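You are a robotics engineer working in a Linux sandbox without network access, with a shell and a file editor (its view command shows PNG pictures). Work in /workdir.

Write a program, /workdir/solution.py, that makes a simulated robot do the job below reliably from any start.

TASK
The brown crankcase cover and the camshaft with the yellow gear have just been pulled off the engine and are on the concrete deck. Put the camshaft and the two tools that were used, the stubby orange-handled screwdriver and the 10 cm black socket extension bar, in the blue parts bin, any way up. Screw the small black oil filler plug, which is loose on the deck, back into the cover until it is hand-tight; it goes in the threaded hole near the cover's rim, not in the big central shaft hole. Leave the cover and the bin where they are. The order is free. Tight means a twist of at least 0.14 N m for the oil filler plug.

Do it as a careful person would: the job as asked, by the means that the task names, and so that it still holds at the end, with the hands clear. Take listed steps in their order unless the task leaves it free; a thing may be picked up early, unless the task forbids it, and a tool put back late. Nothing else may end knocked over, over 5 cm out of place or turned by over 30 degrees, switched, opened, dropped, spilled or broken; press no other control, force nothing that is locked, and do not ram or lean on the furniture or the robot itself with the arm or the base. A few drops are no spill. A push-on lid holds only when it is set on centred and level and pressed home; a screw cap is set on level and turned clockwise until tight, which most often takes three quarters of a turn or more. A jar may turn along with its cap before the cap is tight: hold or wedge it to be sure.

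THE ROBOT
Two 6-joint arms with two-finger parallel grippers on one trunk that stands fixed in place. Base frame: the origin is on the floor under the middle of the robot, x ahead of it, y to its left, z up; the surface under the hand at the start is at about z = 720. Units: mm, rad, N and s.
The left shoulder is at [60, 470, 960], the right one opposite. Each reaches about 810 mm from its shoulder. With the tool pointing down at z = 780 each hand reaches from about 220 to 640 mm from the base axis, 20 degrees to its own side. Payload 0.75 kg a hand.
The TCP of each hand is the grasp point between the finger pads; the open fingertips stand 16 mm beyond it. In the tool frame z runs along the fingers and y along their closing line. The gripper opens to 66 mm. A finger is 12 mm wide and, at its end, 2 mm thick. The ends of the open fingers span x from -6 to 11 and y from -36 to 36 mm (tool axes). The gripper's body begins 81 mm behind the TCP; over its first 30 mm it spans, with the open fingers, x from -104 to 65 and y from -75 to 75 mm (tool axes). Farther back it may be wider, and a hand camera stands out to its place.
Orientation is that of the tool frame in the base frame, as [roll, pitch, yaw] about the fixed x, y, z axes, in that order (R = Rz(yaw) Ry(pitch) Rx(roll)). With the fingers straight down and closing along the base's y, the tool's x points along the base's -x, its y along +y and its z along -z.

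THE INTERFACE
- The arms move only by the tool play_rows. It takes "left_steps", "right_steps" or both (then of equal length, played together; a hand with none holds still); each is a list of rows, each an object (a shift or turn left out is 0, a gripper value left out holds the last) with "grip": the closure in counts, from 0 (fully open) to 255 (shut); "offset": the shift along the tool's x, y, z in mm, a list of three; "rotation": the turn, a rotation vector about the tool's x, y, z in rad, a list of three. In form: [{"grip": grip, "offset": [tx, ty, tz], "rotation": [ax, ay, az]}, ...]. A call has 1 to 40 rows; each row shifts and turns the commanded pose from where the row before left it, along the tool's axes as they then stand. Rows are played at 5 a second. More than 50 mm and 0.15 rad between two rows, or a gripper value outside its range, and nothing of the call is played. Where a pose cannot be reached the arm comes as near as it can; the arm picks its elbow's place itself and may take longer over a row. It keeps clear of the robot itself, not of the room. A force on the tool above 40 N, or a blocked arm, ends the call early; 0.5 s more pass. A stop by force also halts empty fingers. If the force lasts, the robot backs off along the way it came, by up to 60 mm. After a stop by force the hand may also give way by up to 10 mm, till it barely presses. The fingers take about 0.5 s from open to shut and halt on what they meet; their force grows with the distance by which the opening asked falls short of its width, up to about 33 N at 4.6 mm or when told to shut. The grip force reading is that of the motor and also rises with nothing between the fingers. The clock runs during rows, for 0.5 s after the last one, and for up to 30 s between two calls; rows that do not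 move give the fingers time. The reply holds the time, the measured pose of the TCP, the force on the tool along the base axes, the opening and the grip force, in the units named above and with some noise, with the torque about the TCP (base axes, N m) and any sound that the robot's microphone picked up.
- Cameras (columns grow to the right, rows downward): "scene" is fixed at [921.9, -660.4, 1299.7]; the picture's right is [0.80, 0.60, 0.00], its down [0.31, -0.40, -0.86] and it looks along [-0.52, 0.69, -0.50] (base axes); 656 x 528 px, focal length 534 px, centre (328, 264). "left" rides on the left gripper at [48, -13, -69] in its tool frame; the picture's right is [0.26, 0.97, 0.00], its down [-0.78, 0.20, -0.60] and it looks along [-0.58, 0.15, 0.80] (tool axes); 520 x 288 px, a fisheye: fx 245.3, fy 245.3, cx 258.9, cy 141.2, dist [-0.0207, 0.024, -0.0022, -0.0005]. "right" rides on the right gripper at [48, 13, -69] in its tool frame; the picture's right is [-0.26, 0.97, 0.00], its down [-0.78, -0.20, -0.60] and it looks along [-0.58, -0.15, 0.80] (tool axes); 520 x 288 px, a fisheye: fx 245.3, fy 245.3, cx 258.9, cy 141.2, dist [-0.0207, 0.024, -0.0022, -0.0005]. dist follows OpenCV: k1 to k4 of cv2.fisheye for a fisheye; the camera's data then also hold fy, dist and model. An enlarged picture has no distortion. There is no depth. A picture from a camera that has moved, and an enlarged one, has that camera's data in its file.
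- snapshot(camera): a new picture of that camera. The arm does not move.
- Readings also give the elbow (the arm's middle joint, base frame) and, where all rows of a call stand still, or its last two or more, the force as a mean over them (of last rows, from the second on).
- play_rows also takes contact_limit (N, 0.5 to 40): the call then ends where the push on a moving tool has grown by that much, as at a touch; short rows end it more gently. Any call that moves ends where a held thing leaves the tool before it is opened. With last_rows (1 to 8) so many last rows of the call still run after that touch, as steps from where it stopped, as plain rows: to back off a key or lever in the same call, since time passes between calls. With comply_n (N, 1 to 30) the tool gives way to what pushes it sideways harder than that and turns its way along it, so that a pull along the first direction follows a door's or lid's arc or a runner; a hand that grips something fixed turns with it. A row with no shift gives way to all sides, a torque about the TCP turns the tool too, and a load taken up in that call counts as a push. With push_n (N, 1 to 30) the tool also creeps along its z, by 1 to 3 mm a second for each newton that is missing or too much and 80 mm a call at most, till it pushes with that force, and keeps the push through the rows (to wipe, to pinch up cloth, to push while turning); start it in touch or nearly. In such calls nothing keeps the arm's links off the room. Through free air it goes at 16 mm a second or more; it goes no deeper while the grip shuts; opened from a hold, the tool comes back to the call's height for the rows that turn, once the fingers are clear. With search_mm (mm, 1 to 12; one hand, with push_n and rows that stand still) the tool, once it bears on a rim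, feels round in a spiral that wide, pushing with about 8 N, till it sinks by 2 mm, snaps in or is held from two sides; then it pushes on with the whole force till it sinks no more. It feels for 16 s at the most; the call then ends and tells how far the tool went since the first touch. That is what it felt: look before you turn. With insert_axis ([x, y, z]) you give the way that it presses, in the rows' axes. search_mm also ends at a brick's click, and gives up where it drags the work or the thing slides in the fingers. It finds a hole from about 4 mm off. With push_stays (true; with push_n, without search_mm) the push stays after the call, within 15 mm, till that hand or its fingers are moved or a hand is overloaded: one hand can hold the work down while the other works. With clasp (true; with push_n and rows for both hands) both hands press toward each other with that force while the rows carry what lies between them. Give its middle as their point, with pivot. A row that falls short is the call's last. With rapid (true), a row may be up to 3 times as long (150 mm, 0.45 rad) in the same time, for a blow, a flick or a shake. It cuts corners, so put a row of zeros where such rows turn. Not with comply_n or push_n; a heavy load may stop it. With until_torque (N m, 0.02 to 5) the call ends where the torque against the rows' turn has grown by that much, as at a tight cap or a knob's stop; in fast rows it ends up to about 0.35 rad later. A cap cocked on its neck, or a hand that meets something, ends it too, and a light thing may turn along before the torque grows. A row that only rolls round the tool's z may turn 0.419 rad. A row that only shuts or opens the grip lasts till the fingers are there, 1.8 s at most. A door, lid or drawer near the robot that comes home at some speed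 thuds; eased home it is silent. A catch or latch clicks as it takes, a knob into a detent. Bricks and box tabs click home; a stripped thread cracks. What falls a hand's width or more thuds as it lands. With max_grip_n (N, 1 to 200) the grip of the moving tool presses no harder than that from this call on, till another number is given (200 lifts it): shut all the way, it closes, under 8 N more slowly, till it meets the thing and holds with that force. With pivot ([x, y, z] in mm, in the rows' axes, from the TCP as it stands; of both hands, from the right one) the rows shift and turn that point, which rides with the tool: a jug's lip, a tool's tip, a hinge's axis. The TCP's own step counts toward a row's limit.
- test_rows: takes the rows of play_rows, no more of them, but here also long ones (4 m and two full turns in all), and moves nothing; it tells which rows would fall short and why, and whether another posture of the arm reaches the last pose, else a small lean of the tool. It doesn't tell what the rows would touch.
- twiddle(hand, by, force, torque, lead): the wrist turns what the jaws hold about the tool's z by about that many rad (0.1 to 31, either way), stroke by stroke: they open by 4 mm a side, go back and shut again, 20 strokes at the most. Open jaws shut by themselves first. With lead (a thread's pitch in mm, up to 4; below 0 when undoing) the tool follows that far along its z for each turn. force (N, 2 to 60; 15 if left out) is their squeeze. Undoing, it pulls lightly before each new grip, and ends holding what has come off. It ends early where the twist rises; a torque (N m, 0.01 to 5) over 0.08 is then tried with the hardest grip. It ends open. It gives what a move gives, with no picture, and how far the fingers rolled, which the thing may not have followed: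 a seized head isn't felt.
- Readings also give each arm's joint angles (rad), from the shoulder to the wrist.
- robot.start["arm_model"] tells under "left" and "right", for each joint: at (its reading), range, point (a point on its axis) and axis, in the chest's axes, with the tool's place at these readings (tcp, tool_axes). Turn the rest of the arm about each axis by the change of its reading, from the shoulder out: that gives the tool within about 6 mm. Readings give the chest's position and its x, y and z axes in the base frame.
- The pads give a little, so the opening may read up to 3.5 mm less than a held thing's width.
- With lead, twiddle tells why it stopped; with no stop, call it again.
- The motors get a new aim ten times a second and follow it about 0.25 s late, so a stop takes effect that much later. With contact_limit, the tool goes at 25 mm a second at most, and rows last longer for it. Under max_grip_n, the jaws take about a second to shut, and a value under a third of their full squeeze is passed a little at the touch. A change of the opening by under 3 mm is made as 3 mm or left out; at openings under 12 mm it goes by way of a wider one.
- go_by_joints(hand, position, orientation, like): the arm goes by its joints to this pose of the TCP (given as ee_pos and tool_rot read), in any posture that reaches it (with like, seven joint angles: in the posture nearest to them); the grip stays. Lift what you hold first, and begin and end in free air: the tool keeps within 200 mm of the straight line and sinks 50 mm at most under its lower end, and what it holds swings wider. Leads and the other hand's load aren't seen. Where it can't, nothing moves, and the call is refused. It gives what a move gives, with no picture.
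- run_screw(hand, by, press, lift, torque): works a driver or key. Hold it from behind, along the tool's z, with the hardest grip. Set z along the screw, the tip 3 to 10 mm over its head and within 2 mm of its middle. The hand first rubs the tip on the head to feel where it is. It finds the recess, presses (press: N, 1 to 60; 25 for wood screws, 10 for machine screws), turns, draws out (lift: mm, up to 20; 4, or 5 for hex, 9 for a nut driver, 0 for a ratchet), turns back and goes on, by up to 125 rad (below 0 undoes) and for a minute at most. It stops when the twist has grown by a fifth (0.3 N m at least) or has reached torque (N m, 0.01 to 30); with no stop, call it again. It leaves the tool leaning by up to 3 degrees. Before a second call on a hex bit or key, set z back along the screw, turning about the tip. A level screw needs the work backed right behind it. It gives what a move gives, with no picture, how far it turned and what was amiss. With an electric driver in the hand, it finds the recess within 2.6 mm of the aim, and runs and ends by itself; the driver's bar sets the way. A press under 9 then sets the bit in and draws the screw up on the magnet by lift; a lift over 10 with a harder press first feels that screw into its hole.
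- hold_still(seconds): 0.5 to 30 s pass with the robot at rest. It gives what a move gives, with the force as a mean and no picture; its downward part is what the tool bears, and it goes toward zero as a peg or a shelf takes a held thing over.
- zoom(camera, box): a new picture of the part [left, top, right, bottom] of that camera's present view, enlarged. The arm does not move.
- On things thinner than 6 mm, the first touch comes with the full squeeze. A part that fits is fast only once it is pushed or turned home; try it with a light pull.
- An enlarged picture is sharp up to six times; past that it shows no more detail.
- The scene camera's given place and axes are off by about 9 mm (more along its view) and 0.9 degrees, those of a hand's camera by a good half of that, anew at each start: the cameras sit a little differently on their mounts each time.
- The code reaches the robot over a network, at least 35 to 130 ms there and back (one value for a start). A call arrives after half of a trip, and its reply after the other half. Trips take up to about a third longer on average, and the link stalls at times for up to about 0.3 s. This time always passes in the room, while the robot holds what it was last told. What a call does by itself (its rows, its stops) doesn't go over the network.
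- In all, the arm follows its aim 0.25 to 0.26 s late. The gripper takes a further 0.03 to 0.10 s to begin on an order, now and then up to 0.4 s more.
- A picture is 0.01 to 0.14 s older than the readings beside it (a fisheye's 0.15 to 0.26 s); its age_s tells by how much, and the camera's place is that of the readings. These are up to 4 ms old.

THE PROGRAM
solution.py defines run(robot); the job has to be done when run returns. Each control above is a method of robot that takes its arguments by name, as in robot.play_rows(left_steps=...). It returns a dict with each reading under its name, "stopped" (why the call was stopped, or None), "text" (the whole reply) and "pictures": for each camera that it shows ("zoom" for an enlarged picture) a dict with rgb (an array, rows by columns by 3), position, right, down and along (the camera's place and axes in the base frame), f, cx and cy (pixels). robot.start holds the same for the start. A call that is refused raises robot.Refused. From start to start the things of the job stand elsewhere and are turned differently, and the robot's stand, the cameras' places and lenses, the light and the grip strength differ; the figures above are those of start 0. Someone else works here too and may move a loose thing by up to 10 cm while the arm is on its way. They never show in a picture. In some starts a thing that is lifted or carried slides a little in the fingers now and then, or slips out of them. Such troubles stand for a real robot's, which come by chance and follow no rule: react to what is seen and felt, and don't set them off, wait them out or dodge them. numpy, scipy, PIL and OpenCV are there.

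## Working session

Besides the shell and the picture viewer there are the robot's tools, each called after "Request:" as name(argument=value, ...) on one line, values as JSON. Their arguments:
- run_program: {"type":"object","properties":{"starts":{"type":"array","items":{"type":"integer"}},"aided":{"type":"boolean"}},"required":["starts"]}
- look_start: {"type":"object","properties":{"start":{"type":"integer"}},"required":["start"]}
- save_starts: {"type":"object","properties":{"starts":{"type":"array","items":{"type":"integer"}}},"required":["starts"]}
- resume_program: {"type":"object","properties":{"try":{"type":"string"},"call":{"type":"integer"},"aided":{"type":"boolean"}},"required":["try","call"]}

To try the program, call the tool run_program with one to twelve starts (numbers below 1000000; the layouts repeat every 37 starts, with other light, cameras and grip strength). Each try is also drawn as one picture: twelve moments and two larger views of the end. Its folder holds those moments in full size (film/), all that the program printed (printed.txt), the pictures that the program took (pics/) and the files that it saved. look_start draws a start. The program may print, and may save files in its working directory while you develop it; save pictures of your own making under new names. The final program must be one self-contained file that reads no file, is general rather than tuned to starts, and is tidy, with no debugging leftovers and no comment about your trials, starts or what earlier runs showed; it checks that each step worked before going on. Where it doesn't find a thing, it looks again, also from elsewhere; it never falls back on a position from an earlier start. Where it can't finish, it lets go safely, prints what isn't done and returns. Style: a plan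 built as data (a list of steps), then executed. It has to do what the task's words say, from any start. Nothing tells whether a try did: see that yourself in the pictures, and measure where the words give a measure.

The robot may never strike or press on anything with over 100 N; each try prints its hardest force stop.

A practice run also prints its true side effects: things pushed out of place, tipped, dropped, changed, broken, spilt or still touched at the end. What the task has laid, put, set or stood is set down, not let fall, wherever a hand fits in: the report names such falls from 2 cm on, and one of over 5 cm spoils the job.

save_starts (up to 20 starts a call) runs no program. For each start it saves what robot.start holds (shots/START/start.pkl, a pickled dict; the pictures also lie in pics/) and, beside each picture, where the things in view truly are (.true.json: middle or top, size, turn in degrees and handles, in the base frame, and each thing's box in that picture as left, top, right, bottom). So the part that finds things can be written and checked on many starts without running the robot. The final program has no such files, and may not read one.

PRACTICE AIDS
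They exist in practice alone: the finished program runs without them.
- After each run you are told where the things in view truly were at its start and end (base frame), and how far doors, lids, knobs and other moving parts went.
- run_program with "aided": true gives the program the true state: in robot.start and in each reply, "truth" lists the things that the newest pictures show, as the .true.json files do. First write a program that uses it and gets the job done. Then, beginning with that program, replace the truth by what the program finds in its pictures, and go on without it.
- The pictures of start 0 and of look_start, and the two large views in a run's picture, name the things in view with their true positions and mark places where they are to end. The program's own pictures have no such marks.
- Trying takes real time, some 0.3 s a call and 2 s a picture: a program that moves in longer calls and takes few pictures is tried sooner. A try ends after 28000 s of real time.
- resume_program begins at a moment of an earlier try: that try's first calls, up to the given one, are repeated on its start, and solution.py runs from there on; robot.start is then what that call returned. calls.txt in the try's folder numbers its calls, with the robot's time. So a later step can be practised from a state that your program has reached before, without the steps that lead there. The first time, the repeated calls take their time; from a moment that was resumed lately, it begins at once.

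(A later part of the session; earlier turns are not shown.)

```bash
cd /workdir && ls && wc -l src/*.py && cat b.sh
```

```text
an1.py
an2.py
an3.py
an4.py
an5.py
an6.py
an7.py
an8.py
an9.py
b.sh
dev.py
ed.py
ev.py
lib.py
mont.py
off.py
pics
rep.sh
runs
sfm.py
shots
solution.py
sp.sh
src
src_v1
src_v2
src_v3
src_v4
src_v5
start0
t1.py
t10.py
t11.py
t12.py
t13.py
t14.py
t15.py
t16.py
t17.py
t18.py
t19.py
t2.py
t20.py
t21.py
t22.py
t23.py
t24.py
t25.py
t26.py
t27.py
t28.py
t29.py
t3.py
t30.py
t31.py
t32.py
t33.py
t34.py
t35.py
t36.py
t37.py
t38.py
t39.py
t4.py
t5.py
t6.py
t7.py
t8.py
t9.py
v
   274 src/a_geom.py
   231 src/b_arm.py
   167 src/c_vision.py
   179 src/d_things.py
   189 src/e_space.py
   215 src/f_cell.py
   485 src/g_steps.py
    68 src/h_run.py
    29 src/x_cell.py
    81 src/x_dbg.py
    29 src/x_exp1.py
     4 src/x_exp10.py
    14 src/x_exp11.py
     8 src/x_exp12.py
    10 src/x_exp13.py
    20 src/x_exp14.py
    17 src/x_exp15.py
    12 src/x_exp16.py
    12 src/x_exp17.py
    41 src/x_exp2.py
     8 src/x_exp3.py
    12 src/x_exp4.py
    12 src/x_exp5.py
     7 src/x_exp6.py
     8 src/x_exp7.py
    25 src/x_exp8.py
    31 src/x_exp9.py
     0 src/x_none.py
    13 src/x_res.py
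  2201 total
#!/bin/bash
cd /workdir; cat src/[a-h]_*.py src/x_dbg.py src/$1.py > solution.py; python3 -c "import ast;ast.parse(open('solution.py').read())"
```

```bash
cd /workdir && cat src/a_geom.py src/b_arm.py
```

```text
import contextlib
import copy
import functools
import itertools
from collections import namedtuple

import cv2
import numpy as np
from scipy.spatial import ConvexHull
from scipy.spatial.transform import Rotation

DECK = 720.0
UP = np.array([0.0, 0.0, 1.0])
FINGERS_DOWN = np.diag([-1.0, 1.0, -1.0])
HANDS = ("left", "right")


class Trouble(Exception):
    """A step did not work out."""


# ---------------------------------------------------------------- geometry

def turn(vector):
    return cv2.Rodrigues(np.asarray(vector, float))[0]


def turn_vector(matrix):
    return Rotation.from_matrix(matrix).as_rotvec()


def yaw_turn(angle):
    return turn([0.0, 0.0, angle])


def unit(vector):
    vector = np.asarray(vector, float)
    return vector / np.linalg.norm(vector, axis=-1, keepdims=True)


def cross(a, b):
    return np.array([a[1] * b[2] - a[2] * b[1], a[2] * b[0] - a[0] * b[2], a[0] * b[1] - a[1] * b[0]])


def level(angle):
    return np.array([np.cos(angle), np.sin(angle), 0.0])


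def heading(vector):
    return float(np.arctan2(vector[1], vector[0]))


def wrap(angle, period=2 * np.pi):
    return (angle + period / 2) % period - period / 2


class Pose:
    """A place p and axes R (as columns)."""

    def __init__(self, p, R=np.eye(3)):
        self.p, self.R = np.array(p, float), np.array(R, float)

    def __matmul__(self, other):
        return Pose(self.p + self.R @ other.p, self.R @ other.R)

    def __call__(self, points):
        return np.asarray(points, float) @ self.R.T + self.p

    def inverse(self):
        return Pose(-self.R.T @ self.p, self.R.T)

    def shifted(self, shift):
        return Pose(self.p + shift, self.R)

    def turned(self, vector, about):
        matrix = turn(vector)
        return Pose(about + matrix @ (self.p - about), matrix @ self.R)

    def nudged(self, step):
        return self @ Pose(step[:3], turn(step[3:]))

    def toward(self, other, share):
        return Pose(self.p + share * (other.p - self.p),
                    self.R @ turn(share * turn_vector(self.R.T @ other.R)))

    def gap(self, other):
        return (np.linalg.norm(other.p - self.p),
                np.linalg.norm(turn_vector(self.R.T @ other.R)))


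def pointing_down(position, yaw=0.0, lean=0.0, lean_to=0.0):
    """Tool pose facing yaw, with the fingertips leaning out toward lean_to."""
    tilt = turn(lean * cross(level(lean_to), UP))
    return Pose(position, tilt @ yaw_turn(yaw) @ FINGERS_DOWN)


class Chain:
    """Kinematics of one arm."""

    JOINTS = [0, 1, 3, 4, 5, 6]

    def __init__(self, start, hand):
        model = start["arm_model"][hand]
        chest = Pose(start["chest position"], np.transpose(start["chest axes"]))
        self.zero = np.array(model["at"])[self.JOINTS]
        self.limits = np.array(model["range"])[self.JOINTS]
        self.points = chest(np.array(model["point"])[self.JOINTS])
        self.axes = unit(np.array(model["axis"])[self.JOINTS] @ chest.R.T)
        tool_axes = Rotation.from_matrix(np.transpose(model["tool_axes"])).as_matrix()
        self.tool = chest @ Pose(model["tcp"], tool_axes)
        self.shoulder = self.points[1]

    def links(self, q):
        """Tool pose, and a point on and the direction of each joint's axis."""
        R, t, points, axes = np.eye(3), np.zeros(3), [], []
        for point, axis, angle in zip(self.points, self.axes, q - self.zero):
            points.append(R @ point + t)
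            axes.append(R @ axis)
            R = R @ turn(axis * angle)
            t = points[-1] - R @ point
        return Pose(t, R) @ self.tool, np.array(points), np.array(axes)

    def forward(self, q):
        return self.links(q)[0]

    def inverse(self, goal, q):
        """Joint angles near q that give the goal, and the miss in mm."""
        for _ in range(40):
            pose, points, axes = self.links(q)
            error = np.r_[goal.p - pose.p, 200 * turn_vector(goal.R @ pose.R.T)]
            if np.linalg.norm(error) < 0.02:
                break
            J = np.vstack([np.cross(axes, pose.p - points).T, 200 * axes.T])
            step = np.linalg.solve(J.T @ J + 4 * np.eye(6), J.T @ error)
            q = q + step * min(1.0, 0.4 / np.abs(step).max())
        return q, np.linalg.norm(error)


# ---------------------------------------------------------------- cameras

class View:
    """An enlarged (undistorted) picture with its camera's pose."""

    def __init__(self, picture, hand=None, q=None):
        self.rgb, self.hand, self.q = picture["rgb"], hand, q
        axes = np.c_[picture["right"], picture["down"], picture["along"]]
        self.read_pose = Pose(picture["position"], Rotation.from_matrix(axes).as_matrix())
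        self.pose = self.read_pose
        self.f = picture["f"]
        self.centre = np.array([picture["cx"], picture["cy"]]) - 0.5
        self.clear = np.ones(self.rgb.shape[:2], np.uint8)
        self.tints = {}

    def project(self, points):
        local = (np.asarray(points, float) - self.pose.p) @ self.pose.R
        return local[..., :2] / np.maximum(local[..., 2:], 1e-2) * self.f + self.centre

    def directions(self, pixels):
        flat = (np.asarray(pixels, float) - self.centre) / self.f
        return np.concatenate([flat, np.ones(flat.shape[:-1] + (1,))], -1)

    def on_plane(self, pixels, z):
        rays = self.directions(pixels) @ self.pose.R.T
        return self.pose.p + rays * (z - self.pose.p[2]) / np.minimum(rays[..., 2:], -1e-3)

    def sample(self, image, points, method=cv2.INTER_LINEAR, outside=0):
        pixels = np.clip(self.project(points), -1e4, 1e4).astype(np.float32)
        return cv2.remap(image, pixels[..., 0], pixels[..., 1], method, borderValue=outside)


def plane_grid(low, high, step, z):
    x, y = np.meshgrid(np.arange(low[0], high[0], step), np.arange(low[1], high[1], step))
    return np.dstack([x, y, np.full(x.shape, z)])


# ---------------------------------------------------------------- calibration

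def deck_marks(view):
    """Specks of the deck in a view: their pixels, places and descriptors."""
    height = view.pose.p[2] - DECK
    middle = view.pose.p + 0.6 * height * view.pose.R[:, 2]
    grid = plane_grid(middle - 1.3 * height, middle + 1.3 * height, 0.9, DECK)
    grey = cv2.cvtColor(view.rgb, cv2.COLOR_RGB2GRAY)
    saturation = cv2.cvtColor(view.rgb, cv2.COLOR_RGB2HSV)[..., 1]
    plain = (grey > 0.5 * np.percentile(grey, 70)) & (saturation < np.median(saturation) + 45)
    plain = cv2.morphologyEx(plain.astype(np.uint8), cv2.MORPH_CLOSE, np.ones((5, 5)))
    plain = cv2.erode(plain, np.ones((9, 9)), borderValue=0)
    mask = view.sample(plain, grid, cv2.INTER_NEAREST)
    image = view.sample(grey.astype(np.float32), grid, cv2.INTER_CUBIC) * mask
    weight = cv2.GaussianBlur(mask.astype(np.float32), (0, 0), 11)
    ground = cv2.GaussianBlur(image, (0, 0), 11) / np.maximum(weight, 1e-3)
    specks = np.clip(128 + 900.0 * mask * (image / np.maximum(ground, 1) - 1), 0, 255)
    finder = cv2.SIFT_create(1500, contrastThreshold=0.02)
    keys, descriptors = finder.detectAndCompute(specks.astype(np.uint8), mask)
    if len(keys) < 20:
        return None
    places = grid[0, 0] + 0.9 * np.array([key.pt + (0.0,) for key in keys]) - [0.22, 0.22, 0]
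    return view.project(places), places[:, :2], descriptors


def common_marks(first, second):
    """Pixels of the same specks in two views."""
    found = cv2.BFMatcher().knnMatch(first[2], second[2], k=2)
    pairs = np.array([(a.queryIdx, a.trainIdx) for a, b in found
                      if a.distance < 0.8 * b.distance], int).reshape(-1, 2)
    pairs = pairs[np.linalg.norm(first[1][pairs[:, 0]] - second[1][pairs[:, 1]], axis=1) < 130]
    if len(pairs) < 16:
        return None
    _, fits = cv2.findHomography(first[1][pairs[:, 0]], second[1][pairs[:, 1]], cv2.RANSAC, 1.3)
    if fits is None or fits.sum() < 16:
        return None
    pairs = pairs[fits[:, 0] > 0]
    pairs = pairs[::max(1, len(pairs) // 50)]
    return first[0][pairs[:, 0]], second[0][pairs[:, 1]]


ERROR_SPREAD = np.r_[0.010, 0.006, 0.006, 0.06, 0.06, 0.04,   # joint offsets
                     5.0, 5.0, 1.5, 0.005, 0.005,             # shift and tilt of the arm's foot
                     5.0, 5.0, 5.0, 0.007, 0.007, 0.007]      # the camera's mount


def true_foot(chain, errors):
    """The rigid shift by which an arm's foot differs from the model."""
    return Pose(errors[6:9]).turned([errors[9], errors[10], 0.0], chain.shoulder)


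def true_camera(chain, errors, view):
    tool = true_foot(chain, errors) @ chain.forward(view.q + errors[:6])
    return (tool @ chain.forward(view.q).inverse() @ view.read_pose).nudged(errors[11:])


def calibrate(chains, views):
    """Errors of each arm under which all views agree on the deck; the views get their true poses."""
    marks = [deck_marks(view) for view in views]
    links = []
    for i, j in itertools.combinations(range(len(views)), 2):
        if marks[i] and marks[j] and views[i].pose.gap(views[j].pose)[0] < 520:
            shared = common_marks(marks[i], marks[j])
            if shared:
                links.append((i, j, views[i].directions(shared[0]), views[j].directions(shared[1])))
    if not links:
        raise Trouble("the deck's texture could not be followed from view to view")
    owner = [np.concatenate([[link[k]] * len(link[2]) for link in links]) for k in (0, 1)]
    rays = [np.concatenate([link[k] for link in links]) for k in (2, 3)]
    count = len(ERROR_SPREAD)
    spread = np.r_[ERROR_SPREAD, ERROR_SPREAD, ([0.25] * 3 + [0.001] * 3) * len(views)]
    x = np.zeros(len(spread))

    def camera(view, values):
        return true_camera(chains[view.hand], values[:count], view).nudged(values[count:])

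    def ground(pose, directions):
        along = directions @ pose.R.T
        return pose.p[:2] + along[:, :2] * (DECK - pose.p[2]) / along[:, 2:]

    columns = [np.r_[count * HANDS.index(view.hand) + np.arange(count), 2 * count + 6 * n + np.arange(6)]
               for n, view in enumerate(views)]
    for tolerance in (30, 10, 3, 1, 0.6, 0.6, 0.6):
        misses, J = np.zeros((len(owner[0]), 2)), np.zeros((len(owner[0]), 2, len(x)))
        for n, (view, own) in enumerate(zip(views, columns)):
            values = (x * spread)[own]
            poses = [camera(view, values + step) for step in np.diag(1e-3 * spread[own])]
            for side, sign in ((0, 1), (1, -1)):
                seen = owner[side] == n
                places = ground(camera(view, values), rays[side][seen])
                misses[seen] += sign * places
                for column, pose in zip(own, poses):
                    J[seen, :, column] += sign * (ground(pose, rays[side][seen]) - places) / 1e-3
        weights = 1 / (0.6 * np.sqrt(1 + (misses ** 2).sum(1) / tolerance ** 2))
        J = (J * weights[:, None, None]).reshape(-1, len(x))
        x -= np.linalg.solve(J.T @ J + np.eye(len(x)), J.T @ (misses * weights[:, None]).ravel() + x)
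    for view, own in zip(views, columns):
        view.pose = camera(view, (x * spread)[own])
    return dict(zip(HANDS, (x * spread)[:2 * count].reshape(2, -1)))


# ---------------------------------------------------------------- arms

WIDE_BOX = [80, 0, 440, 150]
FULL_OPENING = 66.0
JOINT_PACE = np.array([0.045, 0.045, 0.06, 0.09, 0.09, 0.12])
SETTLING = np.diag([1, 1, 0.6, 70, 70, 40])
SHOULDER_JOINT, ROLL_JOINT = np.eye(6)[[1, 5]]
PLATE_FRONT, PLATE_HEIGHTS = 182.0, (880.0, 912.0)


def joint_line(start, end):
    return np.linspace(start, end, int(np.abs((end - start) / JOINT_PACE).max()) + 2)[1:]


class Arm:
    """One arm, moved in calibrated coordinates with its joints' friction allowed for."""

    def __init__(self, cell, hand):
        self.cell, self.robot, self.hand = cell, cell.robot, hand
        self.side = 1 if hand == "left" else -1
        self.chain = Chain(cell.robot.start, hand)
        self.errors = np.zeros(len(ERROR_SPREAD))
        self.lens = cell.robot.start["pictures"][hand]
        axes = np.c_[self.lens["right"], self.lens["down"], self.lens["along"]]
        self.mount = self.read_pose().inverse() @ Pose(self.lens["position"], axes)
        self.drift, self.stickiness = np.zeros(6), np.ones(6)
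        self.aim, self.adrift = self.q, True
        self.least_bend = 0.6
        self.load = self.held = None

    def reading(self, name):
        return self.cell.state[f"{self.hand}_{name}"]

    def read_pose(self):
        return Pose(self.reading("ee_pos"), Rotation.from_euler("xyz", self.reading("tool_rot")).as_matrix())

    @property
    def q(self):
        """Joint angles, refined by the tool's pose, which is read more finely."""
        return self.chain.inverse(self.read_pose(), np.array(self.reading("joint angles"))[Chain.JOINTS])[0]

    @property
    def shoulder(self):
        return self.chain.shoulder + self.errors[6:9]

    @property
    def pose(self):
        return self.tool_at(self.q)

    @property
    def twist(self):
        """Torque against a clockwise roll of the hand."""
        return -np.dot(self.reading("moment"), self.pose.R[:, 2])

    @property
    def opening(self):
        return self.reading("grip_width")

    def tool_at(self, q):
        return true_foot(self.chain, self.errors) @ self.chain.forward(q + self.errors[:6])

    def camera_at(self, tool):
        return (tool @ self.mount).nudged(self.errors[11:])

    def bearing(self, point):
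        return heading(point - self.shoulder)

    def joints_for(self, goal, near=None, extra=0.0):
        """Joint readings that put the tool at the goal with the elbow bent this much extra, or None."""
        if near is None:
            out = self.bearing(goal.p)
            roll = wrap(heading(goal.R[:, 1]) - np.pi / 2 - out)
            near = np.array([-self.side * out, 0.4, 1.3, 0.0, 1.2, self.side * roll])
        goal = true_foot(self.chain, self.errors).inverse() @ goal
        q, miss = self.chain.inverse(goal, near + self.errors[:6])
        q, spare = q - self.errors[:6], 0.036 + 0.06 * extra
        inside = np.all((q > self.chain.limits[:, 0] + spare) & (q < self.chain.limits[:, 1] - spare))
        return q if miss < 0.1 and inside and q[2] > self.least_bend + extra and q[4] > 3 * spare else None

    def reach(self, goal, near=None, extra=0.0):
        q = self.joints_for(goal, near, extra)
        if q is None:
            raise Trouble(f"the {self.hand} arm cannot reach {goal.p.round()}")
        return q

    def band(self, q):
        """Middle and half width of the range in which a joint's aim leaves it at rest."""
        wrist = self.chain.links(q)[1][4]
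        stretch = np.linalg.norm((wrist - self.chain.shoulder)[:2]) / 100 - 4.5
        middle = np.array([0.5, -21.5 - 5.6 * stretch, -6, 0, 0, 1])
        half = np.array([2.5, 18 + 2 * stretch, 6, 2, 3.5, 3])
        return 1e-3 * middle + self.drift, 1e-3 * half * self.stickiness

    def aim_for(self, q, slack):
        """The aim that holds the joints at q; slack is -1 or 1 for a joint that moves."""
        middle, half = self.band(q)
        return q + middle + half * slack

    def learn(self, slack):
        """Correct the band from how far the joints that have just moved trail their aim."""
        middle, half = self.band(self.q)
        surprise = np.where(np.abs(slack) == 1, np.clip(self.aim - self.q - middle - half * slack, -0.01, 0.01), 0)
        self.drift += 0.4 * surprise
        self.stickiness = np.clip(self.stickiness * (1 + 0.15 * slack * surprise / half), 0.4, 2.5)

    def jump(self, q):
        """Go by the joints, through free air; this also ties the robot's commanded pose to the aim."""
        self.aim = self.aim_for(q, np.clip((q - self.q) / 0.02, -1, 1))
        pose = self.chain.forward(self.aim)
        self.adrift = bool(self.cell.call("go_by_joints", hand=self.hand, position=pose.p.tolist(),
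                                          orientation=Rotation.from_matrix(pose.R).as_euler("xyz").tolist(),
                                          like=np.insert(self.aim, 2, 0.0).tolist()))

    def play(self, aims):
        """Play rows that lead through the given joint aims; tells why they were stopped."""
        rows, last = [], self.chain.forward(self.aim)
        for aim in aims:
            start, end = last, self.chain.forward(aim)
            shift, angle = start.gap(end)
            parts = int(max(shift / 45, angle / 0.14)) + 1
            for k in range(parts):
                pose = start.toward(end, (k + 1) / parts)
                step = last.inverse() @ pose
                rows.append({"offset": step.p.tolist(), "rotation": turn_vector(step.R).tolist()})
                last = pose
        self.aim = aims[-1]
        for first in range(0, len(rows), 40):
            stopped = self.cell.call("play_rows", **{f"{self.hand}_steps": rows[first:first + 40]})
            if stopped:
                self.aim, self.adrift = self.q, True
                return stopped
        return None

    def lead(self, path, free=True):
        """Lead the joints along a path of joint angles; free tells that nothing is touched."""
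        q, aims = self.q, []
        middle, half = self.band(q)
        slack = np.clip((self.aim - q - middle) / half, -1, 1)
        for ahead in path:
            slack, q = np.clip(slack + (ahead - q) / 0.0015, -1, 1), ahead
            aims.append(self.aim_for(q, slack))
        stopped = self.play(aims + aims[-1:])
        if stopped:
            if self.q[2] < self.least_bend + 0.4:   # in a stretched arm, friction alone can read as a hard push
                self.least_bend = min(self.least_bend + 0.08, 0.84)
            raise Trouble(f"the {self.hand} arm was stopped: {stopped}")
        if free:
            self.learn(slack * (np.abs(path[-1] - path[max(-len(path), -4)]) > 0.005))

    def line(self, q, goals, pace):
        """Joint angles from q along straight lines through the goals, pace mm apart."""
        path, last = [q], self.tool_at(q)
        for goal in goals:
            shift, angle = last.gap(goal)
            parts = int(max(shift, 200 * angle) / pace) + 1
            for k in range(parts):
                path.append(self.reach(last.toward(goal, (k + 1) / parts), path[-1], extra=-0.3))
            last = goal
        return path[1:]

    def follow(self, goals, pace=20.0, free=True):
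        self.lead(self.line(self.q, goals, pace), free)

    def ways_up(self, q):
        """Paths that raise the hand from q, straight up or by the shoulder; the first one stays put."""
        ways = [[q]]
        for angle, height in ((0.15, 60), (0.3, 130), (0.5, 200)):
            if q[1] - angle > self.chain.limits[1, 0] + 0.07:
                ways.append([q, *joint_line(q, q - angle * SHOULDER_JOINT)])
            with contextlib.suppress(Trouble):
                ways.append([q, *self.line(q, [self.tool_at(q).shifted(height * UP)], 20.0)])
        return ways

    def bear_down(self, share):
        """Take the strain off the joints, so that they do not creep, but for a light push down by the shoulder."""
        self.play([self.aim_for(self.q, share * SHOULDER_JOINT)] * 2)

    def settle(self, goal, tolerance=1.0, tip=(0, 0, 0), tries=4):
        """Work a point of the tool onto its goal, moving as few joints as will do; each try asks for less."""
        for tried in range(tries):
            pose, (_, points, axes) = self.pose, self.chain.links(self.q + self.errors[:6])
            error = SETTLING @ np.r_[goal(tip) - pose(tip), turn_vector(goal.R @ pose.R.T)]
            if np.linalg.norm(error) < tolerance * (1 + 0.25 * tried):
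                return
            J = SETTLING @ np.vstack([np.cross(axes, pose(tip) - points).T, axes.T])
            options = []
            for moving in itertools.product((0.0, 1.0), repeat=6):
                step = np.linalg.lstsq(J * moving, error, rcond=None)[0] * moving
                jitter = 0.0017 * np.linalg.norm(J * moving)
                options.append((np.hypot(np.linalg.norm(J @ step - error), jitter) + 20 * np.abs(step).max(), step))
            step = min(options[1:], key=lambda option: option[0])[1]
            middle, half = self.band(self.q)
            way = np.sign(step)
            lag = np.maximum(way * (self.aim - self.q - middle), 0.8 * half)
            self.play([np.where(way == 0, self.aim, self.q + step + middle + way * lag)] * 2)

    def grip(self, opening, force=200):
        closure = int(round(255 * (1 - opening / FULL_OPENING)))
        self.cell.call("play_rows", **{f"{self.hand}_steps": [{"grip": closure}]}, max_grip_n=force)

    def in_the_way(self, with_load=True):
        """The parts, in the tool frame, that block the camera's view."""
        return fingers(self.opening) + [self.held(part) for part in (self.load.body if self.load and with_load else [])]

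    def visible(self, groups):
        """For each group of points in the tool frame, the share that the camera sees."""
        view = View(self.lens)
        view.pose = self.camera_at(Pose([0, 0, 0]))
        return view.sample(1 - draw_parts(view, self.in_the_way()), groups, cv2.INTER_NEAREST).mean(1)

    def look(self, target=None, radius=0.0, at_load=False):
        """A wide view, or an enlarged one of a ball round the target."""
        box = WIDE_BOX
        if target is not None:
            local = self.camera_at(self.pose).inverse()(target)
            angle = np.arctan2(np.hypot(*local[:2]), local[2])
            middle = self.lens["f"] * angle * unit(local[:2]) + [self.lens["cx"], self.lens["cy"]]
            half = max(self.lens["f"] * np.arctan(radius / np.linalg.norm(local)), 35)
            size = self.lens["rgb"].shape[1::-1]
            box = np.r_[np.clip(middle - half, 0, np.subtract(size, 20)), np.clip(middle + half, 20, size)]
        reply = self.robot.zoom(camera=self.hand, box=[int(edge) for edge in box])
        view = View(reply["pictures"]["zoom"], self.hand, self.q)
        view.pose = true_camera(self.chain, self.errors, view)
        hidden = draw_parts(view, map(self.pose, self.in_the_way(not at_load)))
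        pixels = np.dstack(np.indices(hidden.shape)[::-1])
        for z in PLATE_HEIGHTS:
            hidden |= (view.pose.p[2] > z) & (view.on_plane(pixels, z)[..., 0] < PLATE_FRONT)
        view.clear = 1 - cv2.dilate(hidden, np.ones((5, 5)))
        return view
```

```bash
cd /workdir && cat src/c_vision.py
```

```text
# ---------------------------------------------------------------- outlines

# How far inside its outline, in mm, a highlight may hide a colour.
GLINT = {"gloss": 3.5, "orange": 5.0, "yellow": 3.0, "blue": 4.0}


def disc(radius, z, x=0.0, y=0.0, corners=32):
    angles = np.linspace(0, 2 * np.pi, corners, endpoint=False)
    return np.c_[x + radius * np.cos(angles), y + radius * np.sin(angles), np.full(corners, z)]


def rod(radius, low, high, end_radius=None):
    return np.vstack([disc(radius, low), disc(end_radius or radius, high)])


def block(xs, ys, zs):
    return np.array(list(itertools.product(xs, ys, zs)), float)


def fingers(opening):
    """Convex parts that enclose both fingers, in the tool frame."""
    half = opening / 2
    tip = np.vstack([block((-3.5, 8.5), (half - 0.3, half + 2.5), (16,)),
                     block((-15, 21), (half, half + 23), (-30,))])
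    root = np.vstack([tip[4:], block((-24, 30), (half, half + 29), (-46, -72))])
    return [part * (1, side, 1) for part in (tip, root) for side in (1, -1)]


def ramp(values, low, high):
    return np.clip((values - low) / (high - low), 0, 1)


def tint(view, name):
    """How strongly each pixel of the view shows the named colour."""
    if name not in view.tints:
        r, g, b = cv2.GaussianBlur(view.rgb.astype(np.float32), (0, 0), 0.7).transpose(2, 0, 1)
        brightest = np.maximum(np.maximum(r, g), b)
        if name == "blue":
            image = ramp((b - r) / (b + r + 25), 0.09, 0.24)
        elif name == "yellow":
            image = ramp((np.minimum(r, 1.25 * g) - b) / (r + 15), 0.42, 0.62)
        elif name == "orange":
            image = np.sqrt(ramp((r - np.maximum(g, b)) / (r + g + 25), 0.06, 0.36))
        else:
            image = 0.75 * np.log((np.percentile(brightest, 75) + 12) / (brightest + 12))
        view.tints[name] = image.astype(np.float32)
    return view.tints[name]


def draw_parts(view, parts):
    mask = np.zeros(view.rgb.shape[:2], np.uint8)
    for part in parts:
        ahead = part[(part - view.pose.p) @ view.pose.R[:, 2] > 1]
        if len(ahead) > 2:
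            corners = np.clip(view.project(ahead), -2e4, 2e4).round().astype(np.int32)
            cv2.fillConvexPoly(mask, cv2.convexHull(corners), 1)
    return mask


def pick_pixels(image, pixels, method=cv2.INTER_LINEAR):
    pixels = np.clip(pixels, -1e4, 1e4).astype(np.float32).reshape(len(pixels), -1, 2)
    return cv2.remap(image, pixels[..., 0], pixels[..., 1], method, borderMode=cv2.BORDER_REPLICATE)


def outline(view, parts, pose, count=120):
    """Points (in the thing's frame) on the visible outline, with outward normals in the picture."""
    hulls = []
    for part in parts:
        if np.min((pose(part) - view.pose.p) @ view.pose.R[:, 2]) < 10:
            return np.zeros((0, 3)), np.zeros((0, 2))
        pixels = view.project(pose(part))
        order = cv2.convexHull(pixels.astype(np.float32), returnPoints=False)[:, 0]
        edges = np.roll(pixels[order], -1, 0) - pixels[order]
        lengths = np.maximum(np.linalg.norm(edges, axis=1), 1e-6)
        hulls.append((part[order], pixels[order], edges[:, ::-1] * (1, -1) / lengths[:, None], lengths))
    around = cv2.arcLength(cv2.convexHull(np.vstack([hull[1] for hull in hulls]).astype(np.float32)), True)
    spacing = np.clip(min(around, sum(hull[3].sum() for hull in hulls)) / count, 1.5, 12)
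    points, normals = [], []
    for hull in hulls:
        corners, _, outward, lengths = hull
        marks = np.r_[0, np.cumsum(lengths)]
        along = np.arange(spacing / 2, marks[-1], spacing)
        edge = np.searchsorted(marks, along) - 1
        share = ((along - marks[edge]) / lengths[edge])[:, None]
        own = corners[edge] * (1 - share) + np.roll(corners, -1, 0)[edge] * share
        pixels = view.project(pose(own))
        keep = np.all((pixels > 2) & (pixels < np.subtract(view.rgb.shape[1::-1], 3)), 1)
        beyond = pixels + 1.5 * outward[edge]
        for other in hulls:
            if other is not hull:
                keep &= (beyond @ other[2].T - (other[1] * other[2]).sum(1)).max(1) > 0
        if keep.any():
            keep &= pick_pixels(view.clear, pixels, cv2.INTER_NEAREST)[:, 0] > 0
        points.append(own[keep])
        normals.append(outward[edge][keep])
    return np.vstack(points), np.vstack(normals)


def edges_near(view, colour, pixels, normals, reach):
    """Offset along each normal to the likeliest place where the colour ends, and its strength."""
    steps = np.linspace(-reach, reach, 41)
    gap = max(1.2, reach / 8)
    line = pixels[:, None] + steps[:, None] * normals[:, None]
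    image, side = tint(view, colour), gap * normals[:, None]
    drop = pick_pixels(image, line - side) - pick_pixels(image, line + side)
    drop *= pick_pixels(view.clear, line - side, cv2.INTER_NEAREST)
    best = np.argmax(drop * np.exp(-0.7 * (steps / reach) ** 2), 1)
    strength = drop[np.arange(len(drop)), best]
    near = np.abs(steps - steps[best][:, None]) <= 1.5 * gap
    weights = near * np.maximum(drop - 0.6 * strength[:, None], 0) + 1e-9
    return (weights * steps).sum(1) / weights.sum(1), strength


def traces(views, layers, pose):
    """For each view and colour: the outline's points, their pixels and normals, and the pixels per mm."""
    for view, (colour, parts) in itertools.product(views, layers):
        points, normals = outline(view, parts, pose)
        pixels = view.project(pose(points))
        if colour == "bore":
            near_rim = (normals * (view.project(pose(points) - UP) - pixels)).sum(1) > 0
            points, pixels, normals = points[near_rim], pixels[near_rim], normals[near_rim]
        if len(points) >= 4:
            yield view, colour, points, pixels, normals, view.f / np.mean((pose(points) - view.pose.p) @ view.pose.R[:, 2])


def in_view(views, layers, pose):
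    """Tell whether the views show enough of the outline's place to judge by."""
    return sum(len(points) for _, _, points, *_ in traces(views, layers, pose)) >= 30


def outline_share(views, layers, pose):
    """The share of the outline at which the colour ends, all sides counting alike; 0 if too little is in view."""
    found, weights = [], []
    for view, colour, _, pixels, normals, scale in traces(views, layers, pose):
        steps = max(1.5, 1.2 * scale) + np.r_[0, np.linspace(0, GLINT.get(colour, 0) * scale, 6)]
        steps[1:] *= -1
        shades = pick_pixels(tint(view, colour), pixels[:, None] + steps[:, None] * normals[:, None])
        found += list(shades[:, 1:].max(1) - shades[:, 0] > 0.22)
        weights += list(1 / (4 + (np.maximum(normals @ normals.T, 0) ** 4).sum(1)))
    return np.average(found, weights=weights) if len(found) >= 20 else 0.0


def fit_outline(views, layers, pose, spread, reach):
    """Fit a thing's pose to its outline in the views; gives the pose and the share of the outline found.

    layers: (colour, convex parts) pairs. spread: how far the pose may change, along and about
    the base axes. reach: first search range in mm.
    """
    start, spread, x = pose, np.asarray(spread, float), np.zeros(6)
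    reaches = np.geomspace(reach, 1.5, int(np.log(reach) / 0.3) + 2)

    def moved(values):
        return start.turned(values[3:] * spread[3:], start.p).shifted(values[:3] * spread[:3])

    for reach in np.r_[reaches[0], reaches, reaches[-1]]:
        normal, pull = np.eye(6), -x
        trials = [moved(x + 1e-3 * step) for step in np.eye(6)]
        for view, colour, points, pixels, normals, scale in traces(views, layers, moved(x)):
            offset, strength = edges_near(view, colour, pixels, normals, max(3.5, reach * scale))
            noise = max(0.6, 0.3 * reach * scale)
            J = np.array([((view.project(trial(points)) - pixels) * normals).sum(1) for trial in trials]) / (1e-3 * noise)
            weights = min(1, 12 / len(points)) * ramp(strength, 0.1, 0.45) / (1 + (offset / noise) ** 2)
            normal, pull = normal + (J * weights) @ J.T, pull + J @ (weights * offset / noise)
        x = x + np.linalg.solve(normal, pull)
    return moved(x), outline_share(views, layers, moved(x))
```

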